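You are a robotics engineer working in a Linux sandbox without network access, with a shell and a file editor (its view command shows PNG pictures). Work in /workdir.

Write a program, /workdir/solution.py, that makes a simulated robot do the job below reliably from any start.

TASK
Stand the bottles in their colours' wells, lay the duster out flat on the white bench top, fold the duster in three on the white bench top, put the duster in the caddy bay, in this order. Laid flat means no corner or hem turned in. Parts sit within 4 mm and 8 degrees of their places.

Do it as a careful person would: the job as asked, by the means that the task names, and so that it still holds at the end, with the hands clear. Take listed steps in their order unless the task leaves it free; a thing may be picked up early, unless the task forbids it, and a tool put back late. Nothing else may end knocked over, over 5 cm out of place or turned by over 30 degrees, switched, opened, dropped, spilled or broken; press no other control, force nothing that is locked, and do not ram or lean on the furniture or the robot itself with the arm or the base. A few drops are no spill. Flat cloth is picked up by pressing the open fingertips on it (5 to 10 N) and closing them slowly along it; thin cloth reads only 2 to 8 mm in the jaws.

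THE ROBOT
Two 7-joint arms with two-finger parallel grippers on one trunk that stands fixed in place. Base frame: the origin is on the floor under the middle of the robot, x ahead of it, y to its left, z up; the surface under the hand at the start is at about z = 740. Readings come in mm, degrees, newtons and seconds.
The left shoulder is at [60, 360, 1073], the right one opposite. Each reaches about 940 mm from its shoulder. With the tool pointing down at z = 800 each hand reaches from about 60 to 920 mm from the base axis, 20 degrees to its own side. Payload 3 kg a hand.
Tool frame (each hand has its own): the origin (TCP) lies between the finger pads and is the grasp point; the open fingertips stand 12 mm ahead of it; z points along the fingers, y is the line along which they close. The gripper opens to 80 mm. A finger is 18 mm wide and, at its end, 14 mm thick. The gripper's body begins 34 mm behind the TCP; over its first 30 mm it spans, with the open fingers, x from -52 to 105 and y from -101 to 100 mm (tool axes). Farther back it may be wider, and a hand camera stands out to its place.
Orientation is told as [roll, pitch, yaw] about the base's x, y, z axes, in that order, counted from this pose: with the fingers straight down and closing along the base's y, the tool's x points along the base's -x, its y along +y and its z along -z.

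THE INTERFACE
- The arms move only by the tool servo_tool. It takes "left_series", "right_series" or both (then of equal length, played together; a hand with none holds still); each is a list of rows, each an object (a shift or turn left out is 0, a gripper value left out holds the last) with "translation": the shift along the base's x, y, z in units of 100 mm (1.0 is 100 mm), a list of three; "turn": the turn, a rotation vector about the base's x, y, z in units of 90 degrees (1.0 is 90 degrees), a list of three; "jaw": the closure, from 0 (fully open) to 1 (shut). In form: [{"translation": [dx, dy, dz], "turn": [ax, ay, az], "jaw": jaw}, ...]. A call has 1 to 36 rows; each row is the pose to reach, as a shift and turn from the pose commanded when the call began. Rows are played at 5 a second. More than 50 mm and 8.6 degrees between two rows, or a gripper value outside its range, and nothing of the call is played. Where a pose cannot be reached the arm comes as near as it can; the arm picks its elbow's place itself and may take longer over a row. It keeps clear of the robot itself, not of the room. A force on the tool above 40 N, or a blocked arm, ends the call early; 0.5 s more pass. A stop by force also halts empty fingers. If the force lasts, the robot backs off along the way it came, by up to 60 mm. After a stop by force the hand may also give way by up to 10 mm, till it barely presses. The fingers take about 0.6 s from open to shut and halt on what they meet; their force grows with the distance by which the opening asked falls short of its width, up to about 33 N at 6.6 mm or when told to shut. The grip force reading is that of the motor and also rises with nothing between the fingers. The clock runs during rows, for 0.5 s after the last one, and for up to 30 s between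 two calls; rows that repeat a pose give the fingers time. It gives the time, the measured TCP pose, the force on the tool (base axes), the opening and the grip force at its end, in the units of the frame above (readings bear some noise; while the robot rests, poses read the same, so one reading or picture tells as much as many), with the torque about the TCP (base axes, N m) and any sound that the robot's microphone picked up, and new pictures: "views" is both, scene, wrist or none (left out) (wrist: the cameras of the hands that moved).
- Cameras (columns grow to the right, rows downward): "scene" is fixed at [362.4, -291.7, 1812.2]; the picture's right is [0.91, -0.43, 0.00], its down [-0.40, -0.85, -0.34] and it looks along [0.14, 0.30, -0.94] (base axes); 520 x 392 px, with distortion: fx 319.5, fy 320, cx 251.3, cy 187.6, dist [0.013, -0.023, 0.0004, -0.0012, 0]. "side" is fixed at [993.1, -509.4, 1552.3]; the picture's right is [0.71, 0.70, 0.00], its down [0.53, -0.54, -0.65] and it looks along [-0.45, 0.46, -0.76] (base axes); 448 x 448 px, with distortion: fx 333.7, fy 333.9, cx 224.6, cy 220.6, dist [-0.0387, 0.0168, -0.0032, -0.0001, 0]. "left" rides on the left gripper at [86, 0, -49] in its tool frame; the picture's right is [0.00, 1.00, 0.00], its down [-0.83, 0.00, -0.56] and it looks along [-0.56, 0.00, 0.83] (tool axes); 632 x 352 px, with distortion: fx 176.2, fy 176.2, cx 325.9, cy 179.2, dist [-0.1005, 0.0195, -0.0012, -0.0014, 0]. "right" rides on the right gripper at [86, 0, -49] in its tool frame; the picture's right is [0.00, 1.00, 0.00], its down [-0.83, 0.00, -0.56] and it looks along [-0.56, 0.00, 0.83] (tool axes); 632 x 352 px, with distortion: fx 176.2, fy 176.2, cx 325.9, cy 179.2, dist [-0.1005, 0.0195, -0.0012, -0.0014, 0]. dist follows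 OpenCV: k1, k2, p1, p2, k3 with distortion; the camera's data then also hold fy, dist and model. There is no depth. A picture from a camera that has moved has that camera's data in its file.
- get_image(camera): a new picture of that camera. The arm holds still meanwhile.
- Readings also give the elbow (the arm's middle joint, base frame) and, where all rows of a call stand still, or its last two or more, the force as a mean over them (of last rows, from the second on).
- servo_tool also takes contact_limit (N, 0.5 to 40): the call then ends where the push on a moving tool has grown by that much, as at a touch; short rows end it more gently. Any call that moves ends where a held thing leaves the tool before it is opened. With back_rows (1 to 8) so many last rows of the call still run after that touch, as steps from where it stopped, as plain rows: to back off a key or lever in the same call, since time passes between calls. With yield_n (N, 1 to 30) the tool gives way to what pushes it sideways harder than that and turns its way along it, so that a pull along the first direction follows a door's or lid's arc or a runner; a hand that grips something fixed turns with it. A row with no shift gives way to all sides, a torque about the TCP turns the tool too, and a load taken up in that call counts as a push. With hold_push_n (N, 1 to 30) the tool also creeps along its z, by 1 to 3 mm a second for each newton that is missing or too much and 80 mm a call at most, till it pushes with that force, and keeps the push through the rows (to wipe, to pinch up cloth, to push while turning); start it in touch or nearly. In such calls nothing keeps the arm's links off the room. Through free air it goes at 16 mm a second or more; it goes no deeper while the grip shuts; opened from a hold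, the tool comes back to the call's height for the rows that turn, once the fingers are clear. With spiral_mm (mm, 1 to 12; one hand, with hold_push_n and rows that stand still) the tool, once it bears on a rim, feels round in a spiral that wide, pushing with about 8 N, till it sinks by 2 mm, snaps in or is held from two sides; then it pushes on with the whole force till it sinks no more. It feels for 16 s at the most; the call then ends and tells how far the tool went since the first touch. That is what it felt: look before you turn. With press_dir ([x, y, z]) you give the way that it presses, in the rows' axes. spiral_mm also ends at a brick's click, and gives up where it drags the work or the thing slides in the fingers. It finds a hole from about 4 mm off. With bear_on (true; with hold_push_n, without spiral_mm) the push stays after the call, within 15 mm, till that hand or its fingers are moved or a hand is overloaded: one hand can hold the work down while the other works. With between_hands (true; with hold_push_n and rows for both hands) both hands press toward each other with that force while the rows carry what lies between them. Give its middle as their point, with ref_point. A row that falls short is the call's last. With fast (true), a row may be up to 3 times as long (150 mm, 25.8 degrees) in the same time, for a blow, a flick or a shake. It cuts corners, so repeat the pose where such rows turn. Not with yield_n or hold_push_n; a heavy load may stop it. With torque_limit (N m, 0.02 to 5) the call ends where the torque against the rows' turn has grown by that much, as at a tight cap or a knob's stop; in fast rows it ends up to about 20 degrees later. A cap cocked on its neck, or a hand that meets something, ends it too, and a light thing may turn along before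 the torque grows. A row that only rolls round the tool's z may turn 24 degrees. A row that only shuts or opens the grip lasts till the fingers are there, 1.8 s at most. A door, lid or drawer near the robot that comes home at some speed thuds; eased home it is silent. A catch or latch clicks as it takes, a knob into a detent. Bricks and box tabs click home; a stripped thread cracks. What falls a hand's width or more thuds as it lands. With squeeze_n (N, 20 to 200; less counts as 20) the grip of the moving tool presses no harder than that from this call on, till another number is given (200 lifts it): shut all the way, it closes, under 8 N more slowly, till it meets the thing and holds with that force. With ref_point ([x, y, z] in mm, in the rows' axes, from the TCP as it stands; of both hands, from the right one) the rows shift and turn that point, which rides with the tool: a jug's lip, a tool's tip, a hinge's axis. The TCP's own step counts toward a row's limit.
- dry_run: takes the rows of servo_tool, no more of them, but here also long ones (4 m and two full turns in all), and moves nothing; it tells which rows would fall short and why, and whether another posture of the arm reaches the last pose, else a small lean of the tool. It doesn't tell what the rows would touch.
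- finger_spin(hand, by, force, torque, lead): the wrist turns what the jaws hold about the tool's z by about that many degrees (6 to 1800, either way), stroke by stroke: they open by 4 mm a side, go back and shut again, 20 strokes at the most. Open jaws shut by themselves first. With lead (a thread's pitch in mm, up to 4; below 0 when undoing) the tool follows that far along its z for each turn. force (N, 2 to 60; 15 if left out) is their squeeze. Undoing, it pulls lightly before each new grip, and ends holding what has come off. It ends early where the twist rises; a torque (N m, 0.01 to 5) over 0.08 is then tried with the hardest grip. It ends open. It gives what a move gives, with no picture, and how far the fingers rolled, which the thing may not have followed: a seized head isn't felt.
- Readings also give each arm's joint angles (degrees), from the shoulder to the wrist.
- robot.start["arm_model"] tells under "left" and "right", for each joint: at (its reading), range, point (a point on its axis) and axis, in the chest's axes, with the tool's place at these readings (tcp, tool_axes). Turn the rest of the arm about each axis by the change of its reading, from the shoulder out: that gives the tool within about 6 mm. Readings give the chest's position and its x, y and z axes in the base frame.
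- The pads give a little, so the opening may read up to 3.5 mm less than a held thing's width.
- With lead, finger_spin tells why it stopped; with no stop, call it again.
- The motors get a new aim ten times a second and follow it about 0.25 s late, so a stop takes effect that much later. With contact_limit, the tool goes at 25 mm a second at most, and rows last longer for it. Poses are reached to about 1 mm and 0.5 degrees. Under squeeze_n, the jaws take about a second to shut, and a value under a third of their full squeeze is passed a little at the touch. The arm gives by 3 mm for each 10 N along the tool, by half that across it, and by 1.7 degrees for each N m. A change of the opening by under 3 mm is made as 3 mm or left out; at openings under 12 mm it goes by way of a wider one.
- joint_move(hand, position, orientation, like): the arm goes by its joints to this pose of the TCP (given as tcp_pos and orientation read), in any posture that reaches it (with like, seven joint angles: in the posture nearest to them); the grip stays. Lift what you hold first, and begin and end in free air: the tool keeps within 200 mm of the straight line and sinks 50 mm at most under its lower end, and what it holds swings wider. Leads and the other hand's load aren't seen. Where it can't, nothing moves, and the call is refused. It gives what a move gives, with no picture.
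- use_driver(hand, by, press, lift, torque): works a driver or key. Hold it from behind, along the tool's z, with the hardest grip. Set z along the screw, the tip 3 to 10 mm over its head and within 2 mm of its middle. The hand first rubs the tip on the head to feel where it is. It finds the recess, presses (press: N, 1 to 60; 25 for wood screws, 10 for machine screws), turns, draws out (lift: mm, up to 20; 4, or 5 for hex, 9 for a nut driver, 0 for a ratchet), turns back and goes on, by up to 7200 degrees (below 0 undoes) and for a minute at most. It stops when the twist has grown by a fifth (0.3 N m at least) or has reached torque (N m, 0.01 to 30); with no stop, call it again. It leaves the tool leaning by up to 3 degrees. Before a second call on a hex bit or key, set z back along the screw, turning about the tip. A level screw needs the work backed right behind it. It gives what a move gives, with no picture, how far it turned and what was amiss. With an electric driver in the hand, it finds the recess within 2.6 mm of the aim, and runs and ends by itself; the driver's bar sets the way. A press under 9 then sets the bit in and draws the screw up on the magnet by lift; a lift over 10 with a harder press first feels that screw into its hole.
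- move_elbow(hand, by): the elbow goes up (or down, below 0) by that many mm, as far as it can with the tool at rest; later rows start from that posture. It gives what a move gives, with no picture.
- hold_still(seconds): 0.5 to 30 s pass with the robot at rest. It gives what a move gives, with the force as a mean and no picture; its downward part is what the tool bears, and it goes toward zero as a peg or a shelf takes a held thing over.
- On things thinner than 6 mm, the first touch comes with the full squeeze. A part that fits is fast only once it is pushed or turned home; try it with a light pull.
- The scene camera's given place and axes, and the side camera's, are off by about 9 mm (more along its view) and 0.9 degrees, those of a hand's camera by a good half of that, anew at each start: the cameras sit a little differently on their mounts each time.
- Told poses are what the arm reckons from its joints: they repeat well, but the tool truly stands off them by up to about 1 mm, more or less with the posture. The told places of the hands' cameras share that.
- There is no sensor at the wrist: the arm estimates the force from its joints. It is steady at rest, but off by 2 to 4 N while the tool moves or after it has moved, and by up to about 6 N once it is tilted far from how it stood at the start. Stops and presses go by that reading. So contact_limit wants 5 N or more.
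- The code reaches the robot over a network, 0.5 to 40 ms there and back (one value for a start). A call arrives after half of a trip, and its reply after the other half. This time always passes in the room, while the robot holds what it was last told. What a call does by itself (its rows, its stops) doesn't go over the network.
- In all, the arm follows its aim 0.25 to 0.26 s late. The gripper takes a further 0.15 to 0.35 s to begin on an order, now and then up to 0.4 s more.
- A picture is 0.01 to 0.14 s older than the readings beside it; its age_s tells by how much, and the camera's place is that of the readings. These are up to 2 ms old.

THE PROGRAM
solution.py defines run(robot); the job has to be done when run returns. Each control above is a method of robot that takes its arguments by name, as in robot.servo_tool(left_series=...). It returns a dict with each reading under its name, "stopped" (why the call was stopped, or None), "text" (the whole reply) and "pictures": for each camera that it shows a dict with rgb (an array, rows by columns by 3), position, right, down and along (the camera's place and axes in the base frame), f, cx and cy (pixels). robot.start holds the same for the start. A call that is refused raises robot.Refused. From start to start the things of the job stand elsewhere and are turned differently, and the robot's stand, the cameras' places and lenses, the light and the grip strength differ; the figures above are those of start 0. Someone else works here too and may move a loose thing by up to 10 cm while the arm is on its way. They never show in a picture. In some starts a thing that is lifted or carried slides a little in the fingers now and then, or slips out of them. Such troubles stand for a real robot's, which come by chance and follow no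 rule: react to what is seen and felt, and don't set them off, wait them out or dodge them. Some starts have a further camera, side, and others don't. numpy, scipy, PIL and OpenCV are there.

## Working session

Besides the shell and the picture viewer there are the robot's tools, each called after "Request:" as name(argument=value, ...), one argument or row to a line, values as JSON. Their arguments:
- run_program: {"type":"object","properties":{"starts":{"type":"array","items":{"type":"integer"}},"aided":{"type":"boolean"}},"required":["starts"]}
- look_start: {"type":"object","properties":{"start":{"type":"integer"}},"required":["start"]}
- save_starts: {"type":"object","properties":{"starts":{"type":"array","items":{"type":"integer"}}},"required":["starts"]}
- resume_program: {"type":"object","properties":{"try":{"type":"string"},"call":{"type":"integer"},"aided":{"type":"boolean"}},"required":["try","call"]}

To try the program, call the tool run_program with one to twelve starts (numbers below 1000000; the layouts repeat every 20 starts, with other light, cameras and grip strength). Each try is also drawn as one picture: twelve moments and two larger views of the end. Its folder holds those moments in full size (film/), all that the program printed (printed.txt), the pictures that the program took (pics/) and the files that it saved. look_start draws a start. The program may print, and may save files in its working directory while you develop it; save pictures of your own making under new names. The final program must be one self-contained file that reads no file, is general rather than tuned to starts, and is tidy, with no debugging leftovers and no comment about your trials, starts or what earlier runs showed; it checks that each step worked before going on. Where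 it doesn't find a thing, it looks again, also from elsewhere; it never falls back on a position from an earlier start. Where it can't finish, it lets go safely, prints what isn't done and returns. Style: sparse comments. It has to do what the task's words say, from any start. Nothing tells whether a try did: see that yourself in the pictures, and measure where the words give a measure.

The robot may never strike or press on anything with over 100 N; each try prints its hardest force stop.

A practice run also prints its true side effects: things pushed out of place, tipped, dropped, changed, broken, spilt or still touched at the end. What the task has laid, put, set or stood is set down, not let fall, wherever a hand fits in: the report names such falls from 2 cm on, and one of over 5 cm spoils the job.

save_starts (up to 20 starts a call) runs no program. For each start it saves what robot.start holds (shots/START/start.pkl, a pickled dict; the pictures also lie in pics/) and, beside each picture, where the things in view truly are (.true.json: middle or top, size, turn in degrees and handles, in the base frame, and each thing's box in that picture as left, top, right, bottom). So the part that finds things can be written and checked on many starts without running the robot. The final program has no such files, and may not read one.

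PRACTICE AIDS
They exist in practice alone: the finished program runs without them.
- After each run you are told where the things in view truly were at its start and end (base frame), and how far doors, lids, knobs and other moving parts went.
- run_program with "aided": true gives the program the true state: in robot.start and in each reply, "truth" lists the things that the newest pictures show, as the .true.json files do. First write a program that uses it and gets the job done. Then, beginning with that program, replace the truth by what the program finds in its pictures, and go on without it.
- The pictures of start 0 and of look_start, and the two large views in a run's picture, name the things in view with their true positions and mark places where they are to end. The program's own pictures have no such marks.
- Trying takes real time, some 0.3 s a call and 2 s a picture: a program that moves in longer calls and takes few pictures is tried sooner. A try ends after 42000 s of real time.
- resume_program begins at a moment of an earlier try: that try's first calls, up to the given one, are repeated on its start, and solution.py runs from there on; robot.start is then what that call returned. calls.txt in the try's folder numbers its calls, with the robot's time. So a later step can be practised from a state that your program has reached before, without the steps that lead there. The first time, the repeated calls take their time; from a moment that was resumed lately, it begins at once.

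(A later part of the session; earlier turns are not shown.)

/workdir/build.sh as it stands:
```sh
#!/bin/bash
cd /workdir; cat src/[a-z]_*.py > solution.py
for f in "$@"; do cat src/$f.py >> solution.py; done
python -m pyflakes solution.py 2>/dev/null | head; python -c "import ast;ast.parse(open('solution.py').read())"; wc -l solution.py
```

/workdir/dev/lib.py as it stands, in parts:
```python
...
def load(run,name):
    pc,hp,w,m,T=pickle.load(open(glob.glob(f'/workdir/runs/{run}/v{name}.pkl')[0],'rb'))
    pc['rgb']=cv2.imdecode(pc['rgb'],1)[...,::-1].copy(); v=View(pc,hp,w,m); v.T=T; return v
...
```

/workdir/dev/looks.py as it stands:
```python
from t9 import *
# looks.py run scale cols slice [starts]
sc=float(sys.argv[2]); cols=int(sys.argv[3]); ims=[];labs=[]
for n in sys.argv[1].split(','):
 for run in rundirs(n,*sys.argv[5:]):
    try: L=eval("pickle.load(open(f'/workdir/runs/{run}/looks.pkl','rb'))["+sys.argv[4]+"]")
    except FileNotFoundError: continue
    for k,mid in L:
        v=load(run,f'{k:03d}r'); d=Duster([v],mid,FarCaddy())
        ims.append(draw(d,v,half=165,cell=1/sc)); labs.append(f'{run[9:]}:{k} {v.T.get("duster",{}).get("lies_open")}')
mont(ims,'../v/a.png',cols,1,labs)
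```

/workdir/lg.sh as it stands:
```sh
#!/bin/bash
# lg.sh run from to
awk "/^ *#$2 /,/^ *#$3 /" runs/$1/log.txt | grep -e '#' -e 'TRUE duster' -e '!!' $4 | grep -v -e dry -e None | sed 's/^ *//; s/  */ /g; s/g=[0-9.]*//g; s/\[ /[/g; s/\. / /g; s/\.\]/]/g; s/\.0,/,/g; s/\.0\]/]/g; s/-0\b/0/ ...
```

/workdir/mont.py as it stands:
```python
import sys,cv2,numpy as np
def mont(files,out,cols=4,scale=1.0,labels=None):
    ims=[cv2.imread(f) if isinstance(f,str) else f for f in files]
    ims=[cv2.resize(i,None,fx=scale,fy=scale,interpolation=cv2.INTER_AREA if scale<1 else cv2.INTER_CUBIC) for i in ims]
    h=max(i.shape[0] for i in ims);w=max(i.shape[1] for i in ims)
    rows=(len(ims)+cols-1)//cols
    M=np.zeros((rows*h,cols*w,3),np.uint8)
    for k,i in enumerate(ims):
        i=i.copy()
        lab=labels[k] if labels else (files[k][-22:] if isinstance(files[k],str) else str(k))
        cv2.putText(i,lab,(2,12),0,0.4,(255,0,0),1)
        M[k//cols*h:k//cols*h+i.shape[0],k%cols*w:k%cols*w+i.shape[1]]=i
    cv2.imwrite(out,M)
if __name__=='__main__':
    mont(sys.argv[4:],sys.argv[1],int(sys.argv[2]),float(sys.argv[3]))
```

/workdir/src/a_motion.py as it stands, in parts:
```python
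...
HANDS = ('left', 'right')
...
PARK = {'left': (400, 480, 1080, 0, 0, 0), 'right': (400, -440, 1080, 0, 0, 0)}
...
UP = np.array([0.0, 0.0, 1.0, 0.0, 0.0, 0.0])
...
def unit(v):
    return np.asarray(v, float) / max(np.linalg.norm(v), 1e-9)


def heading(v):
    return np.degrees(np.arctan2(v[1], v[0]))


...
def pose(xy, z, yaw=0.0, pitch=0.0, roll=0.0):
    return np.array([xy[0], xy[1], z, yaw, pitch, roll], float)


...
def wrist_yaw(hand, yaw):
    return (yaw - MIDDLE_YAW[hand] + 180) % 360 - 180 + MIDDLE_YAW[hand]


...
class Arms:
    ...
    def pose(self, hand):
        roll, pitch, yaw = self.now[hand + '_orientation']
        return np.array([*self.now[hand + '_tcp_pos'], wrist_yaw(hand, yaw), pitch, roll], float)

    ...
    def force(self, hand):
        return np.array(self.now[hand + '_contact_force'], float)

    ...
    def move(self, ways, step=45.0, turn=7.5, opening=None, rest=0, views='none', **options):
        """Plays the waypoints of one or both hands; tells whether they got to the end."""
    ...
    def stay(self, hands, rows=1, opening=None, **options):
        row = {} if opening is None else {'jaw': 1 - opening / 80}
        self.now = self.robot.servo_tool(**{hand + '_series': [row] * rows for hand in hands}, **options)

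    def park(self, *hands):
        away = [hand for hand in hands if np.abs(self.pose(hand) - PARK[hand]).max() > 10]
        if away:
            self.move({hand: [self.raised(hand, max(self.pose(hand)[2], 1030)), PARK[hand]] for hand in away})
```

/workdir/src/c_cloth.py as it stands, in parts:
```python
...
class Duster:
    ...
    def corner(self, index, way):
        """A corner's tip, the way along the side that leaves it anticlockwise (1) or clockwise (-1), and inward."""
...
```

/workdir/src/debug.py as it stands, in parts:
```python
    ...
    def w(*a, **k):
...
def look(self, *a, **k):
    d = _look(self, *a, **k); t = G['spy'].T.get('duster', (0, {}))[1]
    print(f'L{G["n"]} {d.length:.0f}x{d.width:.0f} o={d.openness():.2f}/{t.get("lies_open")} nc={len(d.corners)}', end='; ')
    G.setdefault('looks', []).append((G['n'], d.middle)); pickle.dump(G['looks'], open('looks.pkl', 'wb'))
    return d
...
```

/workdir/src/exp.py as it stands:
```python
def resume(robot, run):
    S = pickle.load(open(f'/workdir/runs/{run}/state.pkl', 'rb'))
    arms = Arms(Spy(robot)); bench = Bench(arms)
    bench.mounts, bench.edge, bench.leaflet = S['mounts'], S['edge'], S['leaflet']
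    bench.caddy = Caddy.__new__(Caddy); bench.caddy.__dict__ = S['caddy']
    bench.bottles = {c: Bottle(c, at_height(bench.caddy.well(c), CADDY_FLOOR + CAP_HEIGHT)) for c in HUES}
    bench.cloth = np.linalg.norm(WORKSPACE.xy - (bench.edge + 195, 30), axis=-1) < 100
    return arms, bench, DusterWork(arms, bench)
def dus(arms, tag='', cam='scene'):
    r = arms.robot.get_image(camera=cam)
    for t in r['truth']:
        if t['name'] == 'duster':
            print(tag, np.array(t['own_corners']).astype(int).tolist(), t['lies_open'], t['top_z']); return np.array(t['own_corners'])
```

Request:
resume_program(
  try="022_start42",
  call=119,
  aided=true,
)

```text
start 42: the program ran to its end; ended at 470 s after 129 calls; force stops 0; side effects: none; picture: runs/026_start42/film.png
truly, at the start (base frame, mm): glass cleaner bottle middle [462.0, 288.0, 818.0], turned -7.0 degrees; bath cleaner bottle middle [542.0, 171.0, 818.0], turned -104.0 degrees; wood polish bottle middle [417.0, 384.0, 818.0], turned 104.0 degrees; air freshener bottle middle [557.0, 301.0, 818.0], turned -166.0 degrees; duster middle [400.0, 155.0, 755.0], its own corners [[434.0, 161.0, 742.0], [492.0, 69.0, 742.0], [352.0, 41.0, 750.0], [299.0, 214.0, 749.0]], 48% lying open; white bench top top [595.0, -50.0, 740.0], turned -90.0 degrees; caddy bay top [425.0, -313.0, 744.0], turned -90.0 degrees; caddy leaflet middle [729.0, 11.0, 873.0], turned -87.0 degrees; caddy middle [425.0, -350.0, 767.0], turned -90.0 degrees
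truly, at the end (base frame, mm): glass cleaner bottle middle [540.0, -424.0, 822.0], turned -8.0 degrees; bath cleaner bottle middle [464.0, -423.0, 822.0], turned -103.0 degrees; wood polish bottle middle [387.0, -423.0, 822.0], turned 103.0 degrees; air freshener bottle middle [309.0, -424.0, 822.0], turned -167.0 degrees; duster middle [452.0, 25.0, 745.0], its own corners [[346.0, 161.0, 742.0], [551.0, 154.0, 742.0], [549.0, -110.0, 744.0], [346.0, -104.0, 742.0]], 86% lying open; white bench top top [595.0, -50.0, 740.0], turned -90.0 degrees; caddy bay top [425.0, -313.0, 744.0], turned -90.0 degrees; caddy leaflet middle [729.0, 11.0, 873.0], turned -87.0 degrees
L2 272x242 o=1.03/0.96 nc=4;  [[300, 151, 744], [527, 133, 742], [513, -129, 742], [285, -108, 742]] 0.96 753.0
[228. 262. 229. 259.]
var B L16 272x245 o=1.05/0.97 nc=4;  [[282, 153, 742], [513, 139, 742], [504, -122, 742], [278, -110, 742]] 0.97 753.0
[231. 261. 226. 263.]
var C L31 273x233 o=0.99/0.93 nc=4;  [[278, 147, 742], [502, 138, 742], [496, -123, 742], [287, -112, 742]] 0.93 754.0
[224. 261. 209. 259.]
var D L46 289x231 o=0.81/0.9 nc=6;  [[284, 151, 742], [500, 131, 742], [481, -129, 742], [275, -111, 742]] 0.9 757.0
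[217. 261. 207. 262.]
var E L67 275x233 o=0.97/0.9 nc=4;  [[270, 145, 742], [497, 125, 742], [474, -134, 742], [274, -119, 742]] 0.9 756.0
[228. 260. 201. 264.]
var B L81 272x238 o=0.99/0.93 nc=4;  [[312, 155, 742], [547, 143, 742], [547, -109, 742], [319, -110, 742]] 0.93 765.0
[235. 252. 228. 265.]
var C L96 273x237 o=0.99/0.91 nc=4;  [[318, 156, 742], [553, 150, 742], [552, -105, 742], [331, -108, 742]] 0.91 764.0
[235. 255. 221. 264.]
var D L110 275x213 o=0.88/0.81 nc=5;  [[340, 162, 742], [546, 140, 742], [545, -106, 742], [341, -104, 742]] 0.81 769.0
[207. 246. 204. 266.]
var E L128 275x217 o=0.93/0.86 nc=4;  [[346, 161, 742], [551, 154, 742], [549, -110, 744], [346, -104, 742]] 0.86 763.0
[205. 264. 203. 265.]
```

```bash
cd /workdir/dev; python looks.py 26 1.0 5 :
```

```text
(no output)
```

View /workdir/v/a.png

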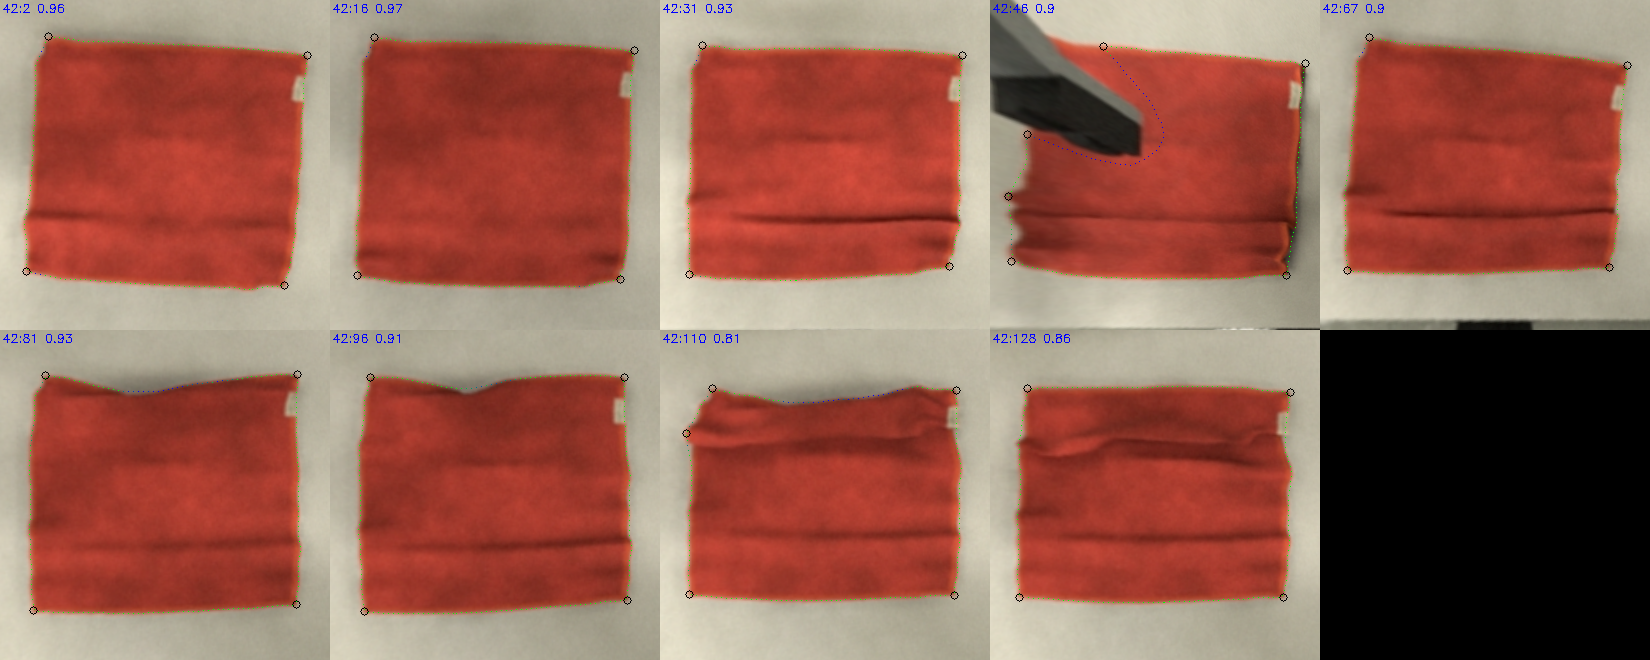

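```bash
cd /workdir && tail -1 runs/026_start42/calls.txt; ./lg.sh 026_start42 43 46 | cut -c1-330; grep -m2 'out of reach' runs/026_start42/log.txt | cut -c150-400; cat > src/run_x.py <<'E'
def run(robot):
    arms, bench, d = resume(robot, '022_start42')
    def see():
        D = d.look(); C = dus(arms, cam='right'); print(np.linalg.norm(C-np.roll(C,-1,0),axis=1).round()); return D
    for k in range(4):
        D = see()
        T = np.array([D.corner(i, 1)[0] for i in D.corners]); s = 1 - 2 * (k % 2)
        ends = [T[(T @ (s, 1)).argmax()], T[(T @ (s, 1)).argmin()]]
        ways = {}
        for h, a, b in zip(HANDS, ends, ends[::-1]):
            u = unit(b - a); ways[h] = [pose(a + r * u, 754, wrist_yaw(h, heading(u))) for r in (30, 15)]
        print(arms.move({h: [w[0] + 140 * UP, w[0] + 40 * UP, w[0] + 6 * UP] for h, w in ways.items()}, step=(45, 45, 10), opening=4))
        arms.stay(HANDS, 8, hold_push_n=4); print([(arms.pose(h)[2], arms.force(h)) for h in HANDS])
        arms.move({h: pose(w[1], *arms.pose(h)[2:]) for h, w in ways.items()}, step=2, hold_push_n=4); print([(arms.pose(h)[2], arms.force(h)) for h in HANDS])
        arms.move({hand: arms.pose(hand) + 60 * UP for hand in HANDS}, step=12)
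    see()
E
./build.sh debug exp run_x
```

```text
248 469.8 s get_image
#43 t=329.2 l4 [289.8 132 774.8][-90 0 0] F[1 0 0] w=21.9  r4 [289.6 -91.5 775.1][90 0 0] F[0 0 -1] w=22.0  
#44 t=330.6 l5 [289.5 131.2 811.3][-90 0 0] F[-1 1 0] w=21.9  r5 [289.7 -91.1 822.6][90 0 0] F[0 0 -1] w=22.0  {'left hand out of reach, approached as far as the arm can': "row 4 (row 4: the arm would
#45 t=332.5 l11 [289.8 131 811.2][-90 0 0] F[0 0 0] w=80.0  r11 [289.6 -90.8 852 ][90 0 0] F[-1 0 -1] w=79.9  {'left hand out of reach, approached as far as the arm can': "row 1 (row 1: the arm would 
ft hand out of reach, approached as far as the arm can': "row 4 (row 4: the arm would meet the robot's body; short by 12.0 mm and 0.0 degrees)"}
{'left hand out of reach, approached as far as the arm can': "row 1 (row 1: the arm would meet the robot's body; short by 34.0 mm and 0.0 degrees)"}
1298 solution.py
```

Request:
resume_program(
  try="026_start42",
  call=248,
  aided=true,
)

```text
start 42: the program ran to its end; ended at 524 s after 31 calls; force stops 0; side effects: none; picture: runs/027_start42/film.png
truly, at the start (base frame, mm): glass cleaner bottle middle [462.0, 288.0, 818.0], turned -7.0 degrees; bath cleaner bottle middle [542.0, 171.0, 818.0], turned -104.0 degrees; wood polish bottle middle [417.0, 384.0, 818.0], turned 104.0 degrees; air freshener bottle middle [557.0, 301.0, 818.0], turned -166.0 degrees; duster middle [400.0, 155.0, 755.0], its own corners [[434.0, 161.0, 742.0], [492.0, 69.0, 742.0], [352.0, 41.0, 750.0], [299.0, 214.0, 749.0]], 48% lying open; white bench top top [595.0, -50.0, 740.0], turned -90.0 degrees; caddy bay top [425.0, -313.0, 744.0], turned -90.0 degrees; caddy leaflet middle [729.0, 11.0, 873.0], turned -87.0 degrees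; caddy middle [425.0, -350.0, 767.0], turned -90.0 degrees
truly, at the end (base frame, mm): glass cleaner bottle middle [540.0, -424.0, 822.0], turned -8.0 degrees; bath cleaner bottle middle [464.0, -423.0, 822.0], turned -103.0 degrees; wood polish bottle middle [387.0, -423.0, 822.0], turned 103.0 degrees; air freshener bottle middle [309.0, -424.0, 822.0], turned -167.0 degrees; duster middle [464.0, 14.0, 743.0], its own corners [[334.0, 141.0, 742.0], [566.0, 149.0, 742.0], [595.0, -113.0, 744.0], [360.0, -119.0, 742.0]], 93% lying open; white bench top top [595.0, -50.0, 740.0], turned -90.0 degrees; caddy bay top [425.0, -313.0, 744.0], turned -90.0 degrees; caddy leaflet middle [729.0, 11.0, 873.0], turned -87.0 degrees
L2 276x217 o=0.92/0.86 nc=4;  [[346, 161, 742], [551, 154, 742], [549, -110, 744], [346, -104, 742]] 0.86 763.0
[205. 264. 203. 265.]
True
[(np.float64(756.3), array([-1.2,  0.2,  2.4])), (np.float64(756.1), array([-0.5,  0.2,  3.3]))]
[(np.float64(756.0), array([-1.9, -0.6,  4.3])), (np.float64(756.0), array([1.8, 0.9, 3.2]))]
L9 274x242 o=1.04/0.98 nc=4;  [[325, 149, 742], [559, 166, 742], [574, -100, 743], [340, -117, 742]] 0.98 751.0
[235. 266. 235. 266.]
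True
[(np.float64(755.9), array([-0.7,  1.2,  3.8])), (np.float64(756.2), array([-0.7, -0.8,  3.5]))]
[(np.float64(755.9), array([ 0.7, -1.8,  4.2])), (np.float64(756.0), array([-2.1,  3. ,  3.2]))]
L16 282x238 o=1.00/0.94 nc=4;  [[326, 147, 742], [560, 154, 742], [586, -110, 743], [349, -112, 742]] 0.94 750.0
[234. 265. 237. 260.]
True
[(np.float64(756.0), array([-1. ,  0.2,  3.2])), (np.float64(756.0), array([-1.5,  0.1,  3.6]))]
[(np.float64(756.1), array([-2.2,  0.2,  4.2])), (np.float64(755.9), array([1.6, 1.6, 3.4]))]
L23 274x246 o=1.06/0.99 nc=4;  [[325, 145, 742], [566, 165, 742], [586, -102, 742], [345, -122, 742]] 0.99 747.0
[242. 268. 242. 268.]
True
[(np.float64(756.3), array([0.2, 0.9, 3. ])), (np.float64(756.3), array([-0.2, -0.3,  3.6]))]
[(np.float64(755.9), array([ 0.8, -0.4,  3.7])), (np.float64(755.8), array([-2.4,  2.6,  4.9]))]
L30 281x238 o=0.99/0.93 nc=4;  [[334, 141, 742], [566, 149, 742], [595, -113, 744], [360, -119, 742]] 0.93 750.0
[232. 264. 235. 261.]
```

```bash
cd /workdir/dev; python looks.py 27 1.0 5 :
```

```text
(no output)
```

View /workdir/v/a.png

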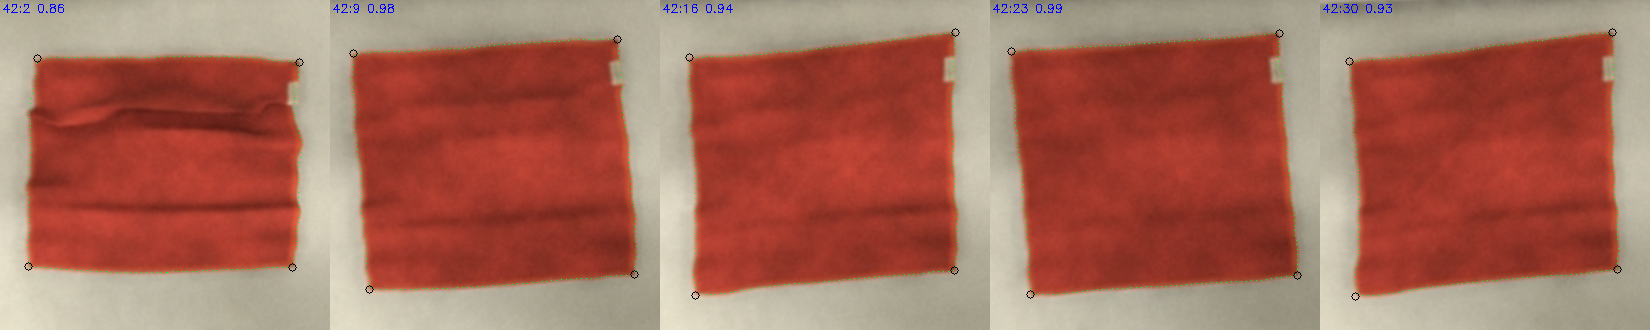

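```bash
cd /workdir && cat > src/run_x.py <<'E'
def run(robot):
    arms, bench, d = resume(robot, '022_start42')
    def info(t):
        print(t, *[(arms.pose(h)[:4], np.array(arms.now[h + '_joint angles']), np.array(arms.now[h + '_elbow'])) for h in HANDS], sep='\n  ')
    info('start')
    def dr(h, dxyz):
        r = robot.dry_run(**{h + '_series': [{'translation': [v / 100 for v in dxyz]}]}); print(h, dxyz, r['text'][:300])
    for v in ((0,0,40),(30,0,40),(0,-30,40),(0,0,-40)): dr('left', v)
    dr('right', (0,0,60)); dr('right', (30,0,60))
    robot.get_image(camera='scene')
    for h in HANDS: print([(j.get('range')) for j in robot.start['arm_model'][h]['joints']] if 'arm_model' in robot.start else '')
    arms.now = robot.move_elbow(hand='left', by=60); info('elbow up'); dr('left', (0,0,40))
    arms.now = robot.move_elbow(hand='left', by=-40); info('elbow down'); dr('left', (0,0,40))
E
./build.sh debug exp run_x; python - <<'E'
import pickle
s=pickle.load(open('/workdir/shots/3/start.pkl','rb')); print(s['arm_model']['left'])
E
```

```text
1295 solution.py
{'at': [3.52, -8.85, -0.86, 129.0, -0.14, 59.88, 2.72], 'range': [[-164.0, 164.0], [-99.0, 99.0], [-164.0, 164.0], [6.0, 174.0], [-164.0, 164.0], [-33.0, 179.0], [-209.0, 119.0]], 'point': [[60.0, 360.0, 0.0], [60.0, 360.0, 0.0], [11.5, 363.0, 312.2], [92.9, 359.2, 324.9], [466.0, 341.5, 203.4], [466.0, 341.5, 203.4], [553.8, 337.3, 96.4]], 'axis': [[0.0, 0.0, -1.0], [0.0614, 0.9981, 0.0], [0.1536, -0.0095, -0.9881], [0.0466, 0.9989, -0.0023], [-0.8638, 0.0415, 0.5022], [0.0479, 0.9989, -0.0001], [0.0004, 0.0001, 1.0]], 'slides': [False, False, False, False, False, False, False], 'tcp': [553.8, 337.3, -3.6], 'tool_axes': [[-1.0, 0.0004, 0.0004], [0.0004, 1.0, -0.0001], [-0.0004, -0.0001, -1.0]]}
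```

Request:
resume_program(
  try="026_start42",
  call=163,
  aided=true,
)

```text
start 42: the program crashed; ended at 331 s after 7 calls; force stops 0; side effects: none; picture: runs/028_start42/film.png
truly, at the start (base frame, mm): glass cleaner bottle middle [462.0, 288.0, 818.0], turned -7.0 degrees; bath cleaner bottle middle [542.0, 171.0, 818.0], turned -104.0 degrees; wood polish bottle middle [417.0, 384.0, 818.0], turned 104.0 degrees; air freshener bottle middle [557.0, 301.0, 818.0], turned -166.0 degrees; duster middle [400.0, 155.0, 755.0], its own corners [[434.0, 161.0, 742.0], [492.0, 69.0, 742.0], [352.0, 41.0, 750.0], [299.0, 214.0, 749.0]], 48% lying open; white bench top top [595.0, -50.0, 740.0], turned -90.0 degrees; caddy bay top [425.0, -313.0, 744.0], turned -90.0 degrees; caddy leaflet middle [729.0, 11.0, 873.0], turned -87.0 degrees; caddy middle [425.0, -350.0, 767.0], turned -90.0 degrees
truly, at the end (base frame, mm): glass cleaner bottle middle [540.0, -424.0, 822.0], turned -8.0 degrees; bath cleaner bottle middle [464.0, -423.0, 822.0], turned -103.0 degrees; wood polish bottle middle [387.0, -423.0, 822.0], turned 103.0 degrees; air freshener bottle middle [309.0, -424.0, 822.0], turned -167.0 degrees; duster middle [379.0, 12.0, 744.0], its own corners [[284.0, 151.0, 742.0], [500.0, 131.0, 742.0], [481.0, -129.0, 742.0], [275.0, -111.0, 742.0]], 90% lying open; white bench top top [595.0, -50.0, 740.0], turned -90.0 degrees; caddy bay top [425.0, -313.0, 744.0], turned -90.0 degrees; caddy middle [425.0, -350.0, 767.0], turned -90.0 degrees; caddy leaflet middle [729.0, 11.0, 873.0], turned -87.0 degrees
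start
  (array([289.5, 131.1, 811.2, -90. ]), array([ 131.7,  -28.1, -104.8,  162.2,  -71.2,   28.7,    3.7]), array([ 231. ,  431.9, 1341.9]))
  (array([289.7, -91.1, 822.5,  90. ]), array([-37.5, -34.4, 102.3, 157.7,  70.2,  36.1, -88.6]), array([ -44., -179., 1324.]))
left (0, 0, 40) left hand would fall short: row 1 (row 1: the arm would meet the robot's body; short by 40.0 mm and 0.0 degrees; another posture of the arm reaches the last pose)
left (30, 0, 40) every row is in reach
left (0, -30, 40) every row is in reach
left (0, 0, -40) every row is in reach
right (0, 0, 60) every row is in reach
right (30, 0, 60) every row is in reach
Traceback (most recent call last):
  File "solution.py", line 1293, in run
    for h in HANDS: print([(j.get('range')) for j in robot.start['arm_model'][h]['joints']] if 'arm_model' in robot.start else '')
                                                     ~~~~~~~~~~~~~~~~~~~~~~~~~~~^^^^^^^^^^
KeyError: 'joints'
```

```bash
cd /workdir && cat > src/run_x.py <<'E'
def run(robot):
    arms, bench, d = resume(robot, '022_start42')
    def info(t):
        print(t, arms.now['time'], *[f"{arms.pose(h)[:4]} {np.array(arms.now[h + '_joint angles']).round()}" for h in HANDS])
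    arms.move({h: arms.pose(h) + (70, 0, 100, 0, 0, 0) for h in HANDS}); arms.park(*HANDS); info('parked')
    for h in HANDS:
        arms.now = robot.joint_move(hand=h, position=list(PARK[h][:3]), orientation=[0, 0, 0], like=[0, 0, 0, 130, 0, 55, 0]); info('jm')
    L = bench.leaflet; n = unit(L[1] - L[0])
    for f in (0.27, 0.73):
        p = L[0] + f * (L[3] - L[0])
        arms.move({'right': pose(p + 10 * n, 1000, heading(n), -28)}, rest=2, views='wrist', opening=80); info('l')
E
./build.sh debug exp run_x
```

```text
1293 solution.py
```

Request:
resume_program(
  try="026_start42",
  call=163,
  aided=true,
)

```text
start 42: the program ran to its end; ended at 345 s after 6 calls; force stops 0; side effects: none; picture: runs/029_start42/film.png
truly, at the start (base frame, mm): glass cleaner bottle middle [462.0, 288.0, 818.0], turned -7.0 degrees; bath cleaner bottle middle [542.0, 171.0, 818.0], turned -104.0 degrees; wood polish bottle middle [417.0, 384.0, 818.0], turned 104.0 degrees; air freshener bottle middle [557.0, 301.0, 818.0], turned -166.0 degrees; duster middle [400.0, 155.0, 755.0], its own corners [[434.0, 161.0, 742.0], [492.0, 69.0, 742.0], [352.0, 41.0, 750.0], [299.0, 214.0, 749.0]], 48% lying open; white bench top top [595.0, -50.0, 740.0], turned -90.0 degrees; caddy bay top [425.0, -313.0, 744.0], turned -90.0 degrees; caddy leaflet middle [729.0, 11.0, 873.0], turned -87.0 degrees; caddy middle [425.0, -350.0, 767.0], turned -90.0 degrees
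truly, at the end (base frame, mm): glass cleaner bottle middle [540.0, -424.0, 822.0], turned -8.0 degrees; bath cleaner bottle middle [464.0, -423.0, 822.0], turned -103.0 degrees; wood polish bottle middle [387.0, -423.0, 822.0], turned 103.0 degrees; air freshener bottle middle [309.0, -424.0, 822.0], turned -167.0 degrees; duster middle [379.0, 12.0, 744.0], its own corners [[284.0, 151.0, 742.0], [500.0, 131.0, 742.0], [481.0, -129.0, 742.0], [275.0, -111.0, 742.0]], 90% lying open; white bench top top [595.0, -50.0, 740.0], turned -90.0 degrees; caddy bay top [425.0, -313.0, 744.0], turned -90.0 degrees; caddy leaflet middle [729.0, 11.0, 873.0], turned -87.0 degrees
parked 335.5 [ 399.9  480.1 1079.5    0.5] [ 47. -61. -53. 146. -44.  84.  20.] [ 400.  -441.5 1079.7   -0.4] [-64. -50.  43. 149.  33.  75. -42.]
jm 338.1 [ 399.9  480.  1080.    -0.3] [-19. -34.  -0. 150.  -0.  64. -20.] [ 399.6 -440.7 1079.9   -0.2] [-64. -51.  43. 149.  33.  75. -43.]
jm 340.2 [ 399.8  479.9 1080.    -0.3] [-19. -34.  -0. 150.  -0.  64. -19.] [ 399.8 -439.8 1080.3    0. ] [-16. -36.   2. 152.   1.  65. -14.]
l 343.2 [ 399.9  480.1 1080.    -0.2] [-19. -34.  -1. 150.  -0.  64. -19.] [651.5 -77.9 999.4   4. ] [ -1.  16.  27. 118. -40.  26.  53.]
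l 345.2 [ 399.9  480.1 1080.    -0.2] [-19. -34.  -1. 150.  -0.  64. -19.] [ 638.   115.5 1000.2    4. ] [ 19.  33.  27.  93. -47.  43.  67.]
```

```bash
cd /workdir && python - <<'E'
import glob,cv2
from mont import mont
fs=sorted(glob.glob('runs/029_start42/pics/*right.png'))
mont([cv2.imread(f)[::-1,::-1][40:,60:570] for f in fs[::-1]],'v/a.png',2,1.6)
E
```

```text
(no output)
```

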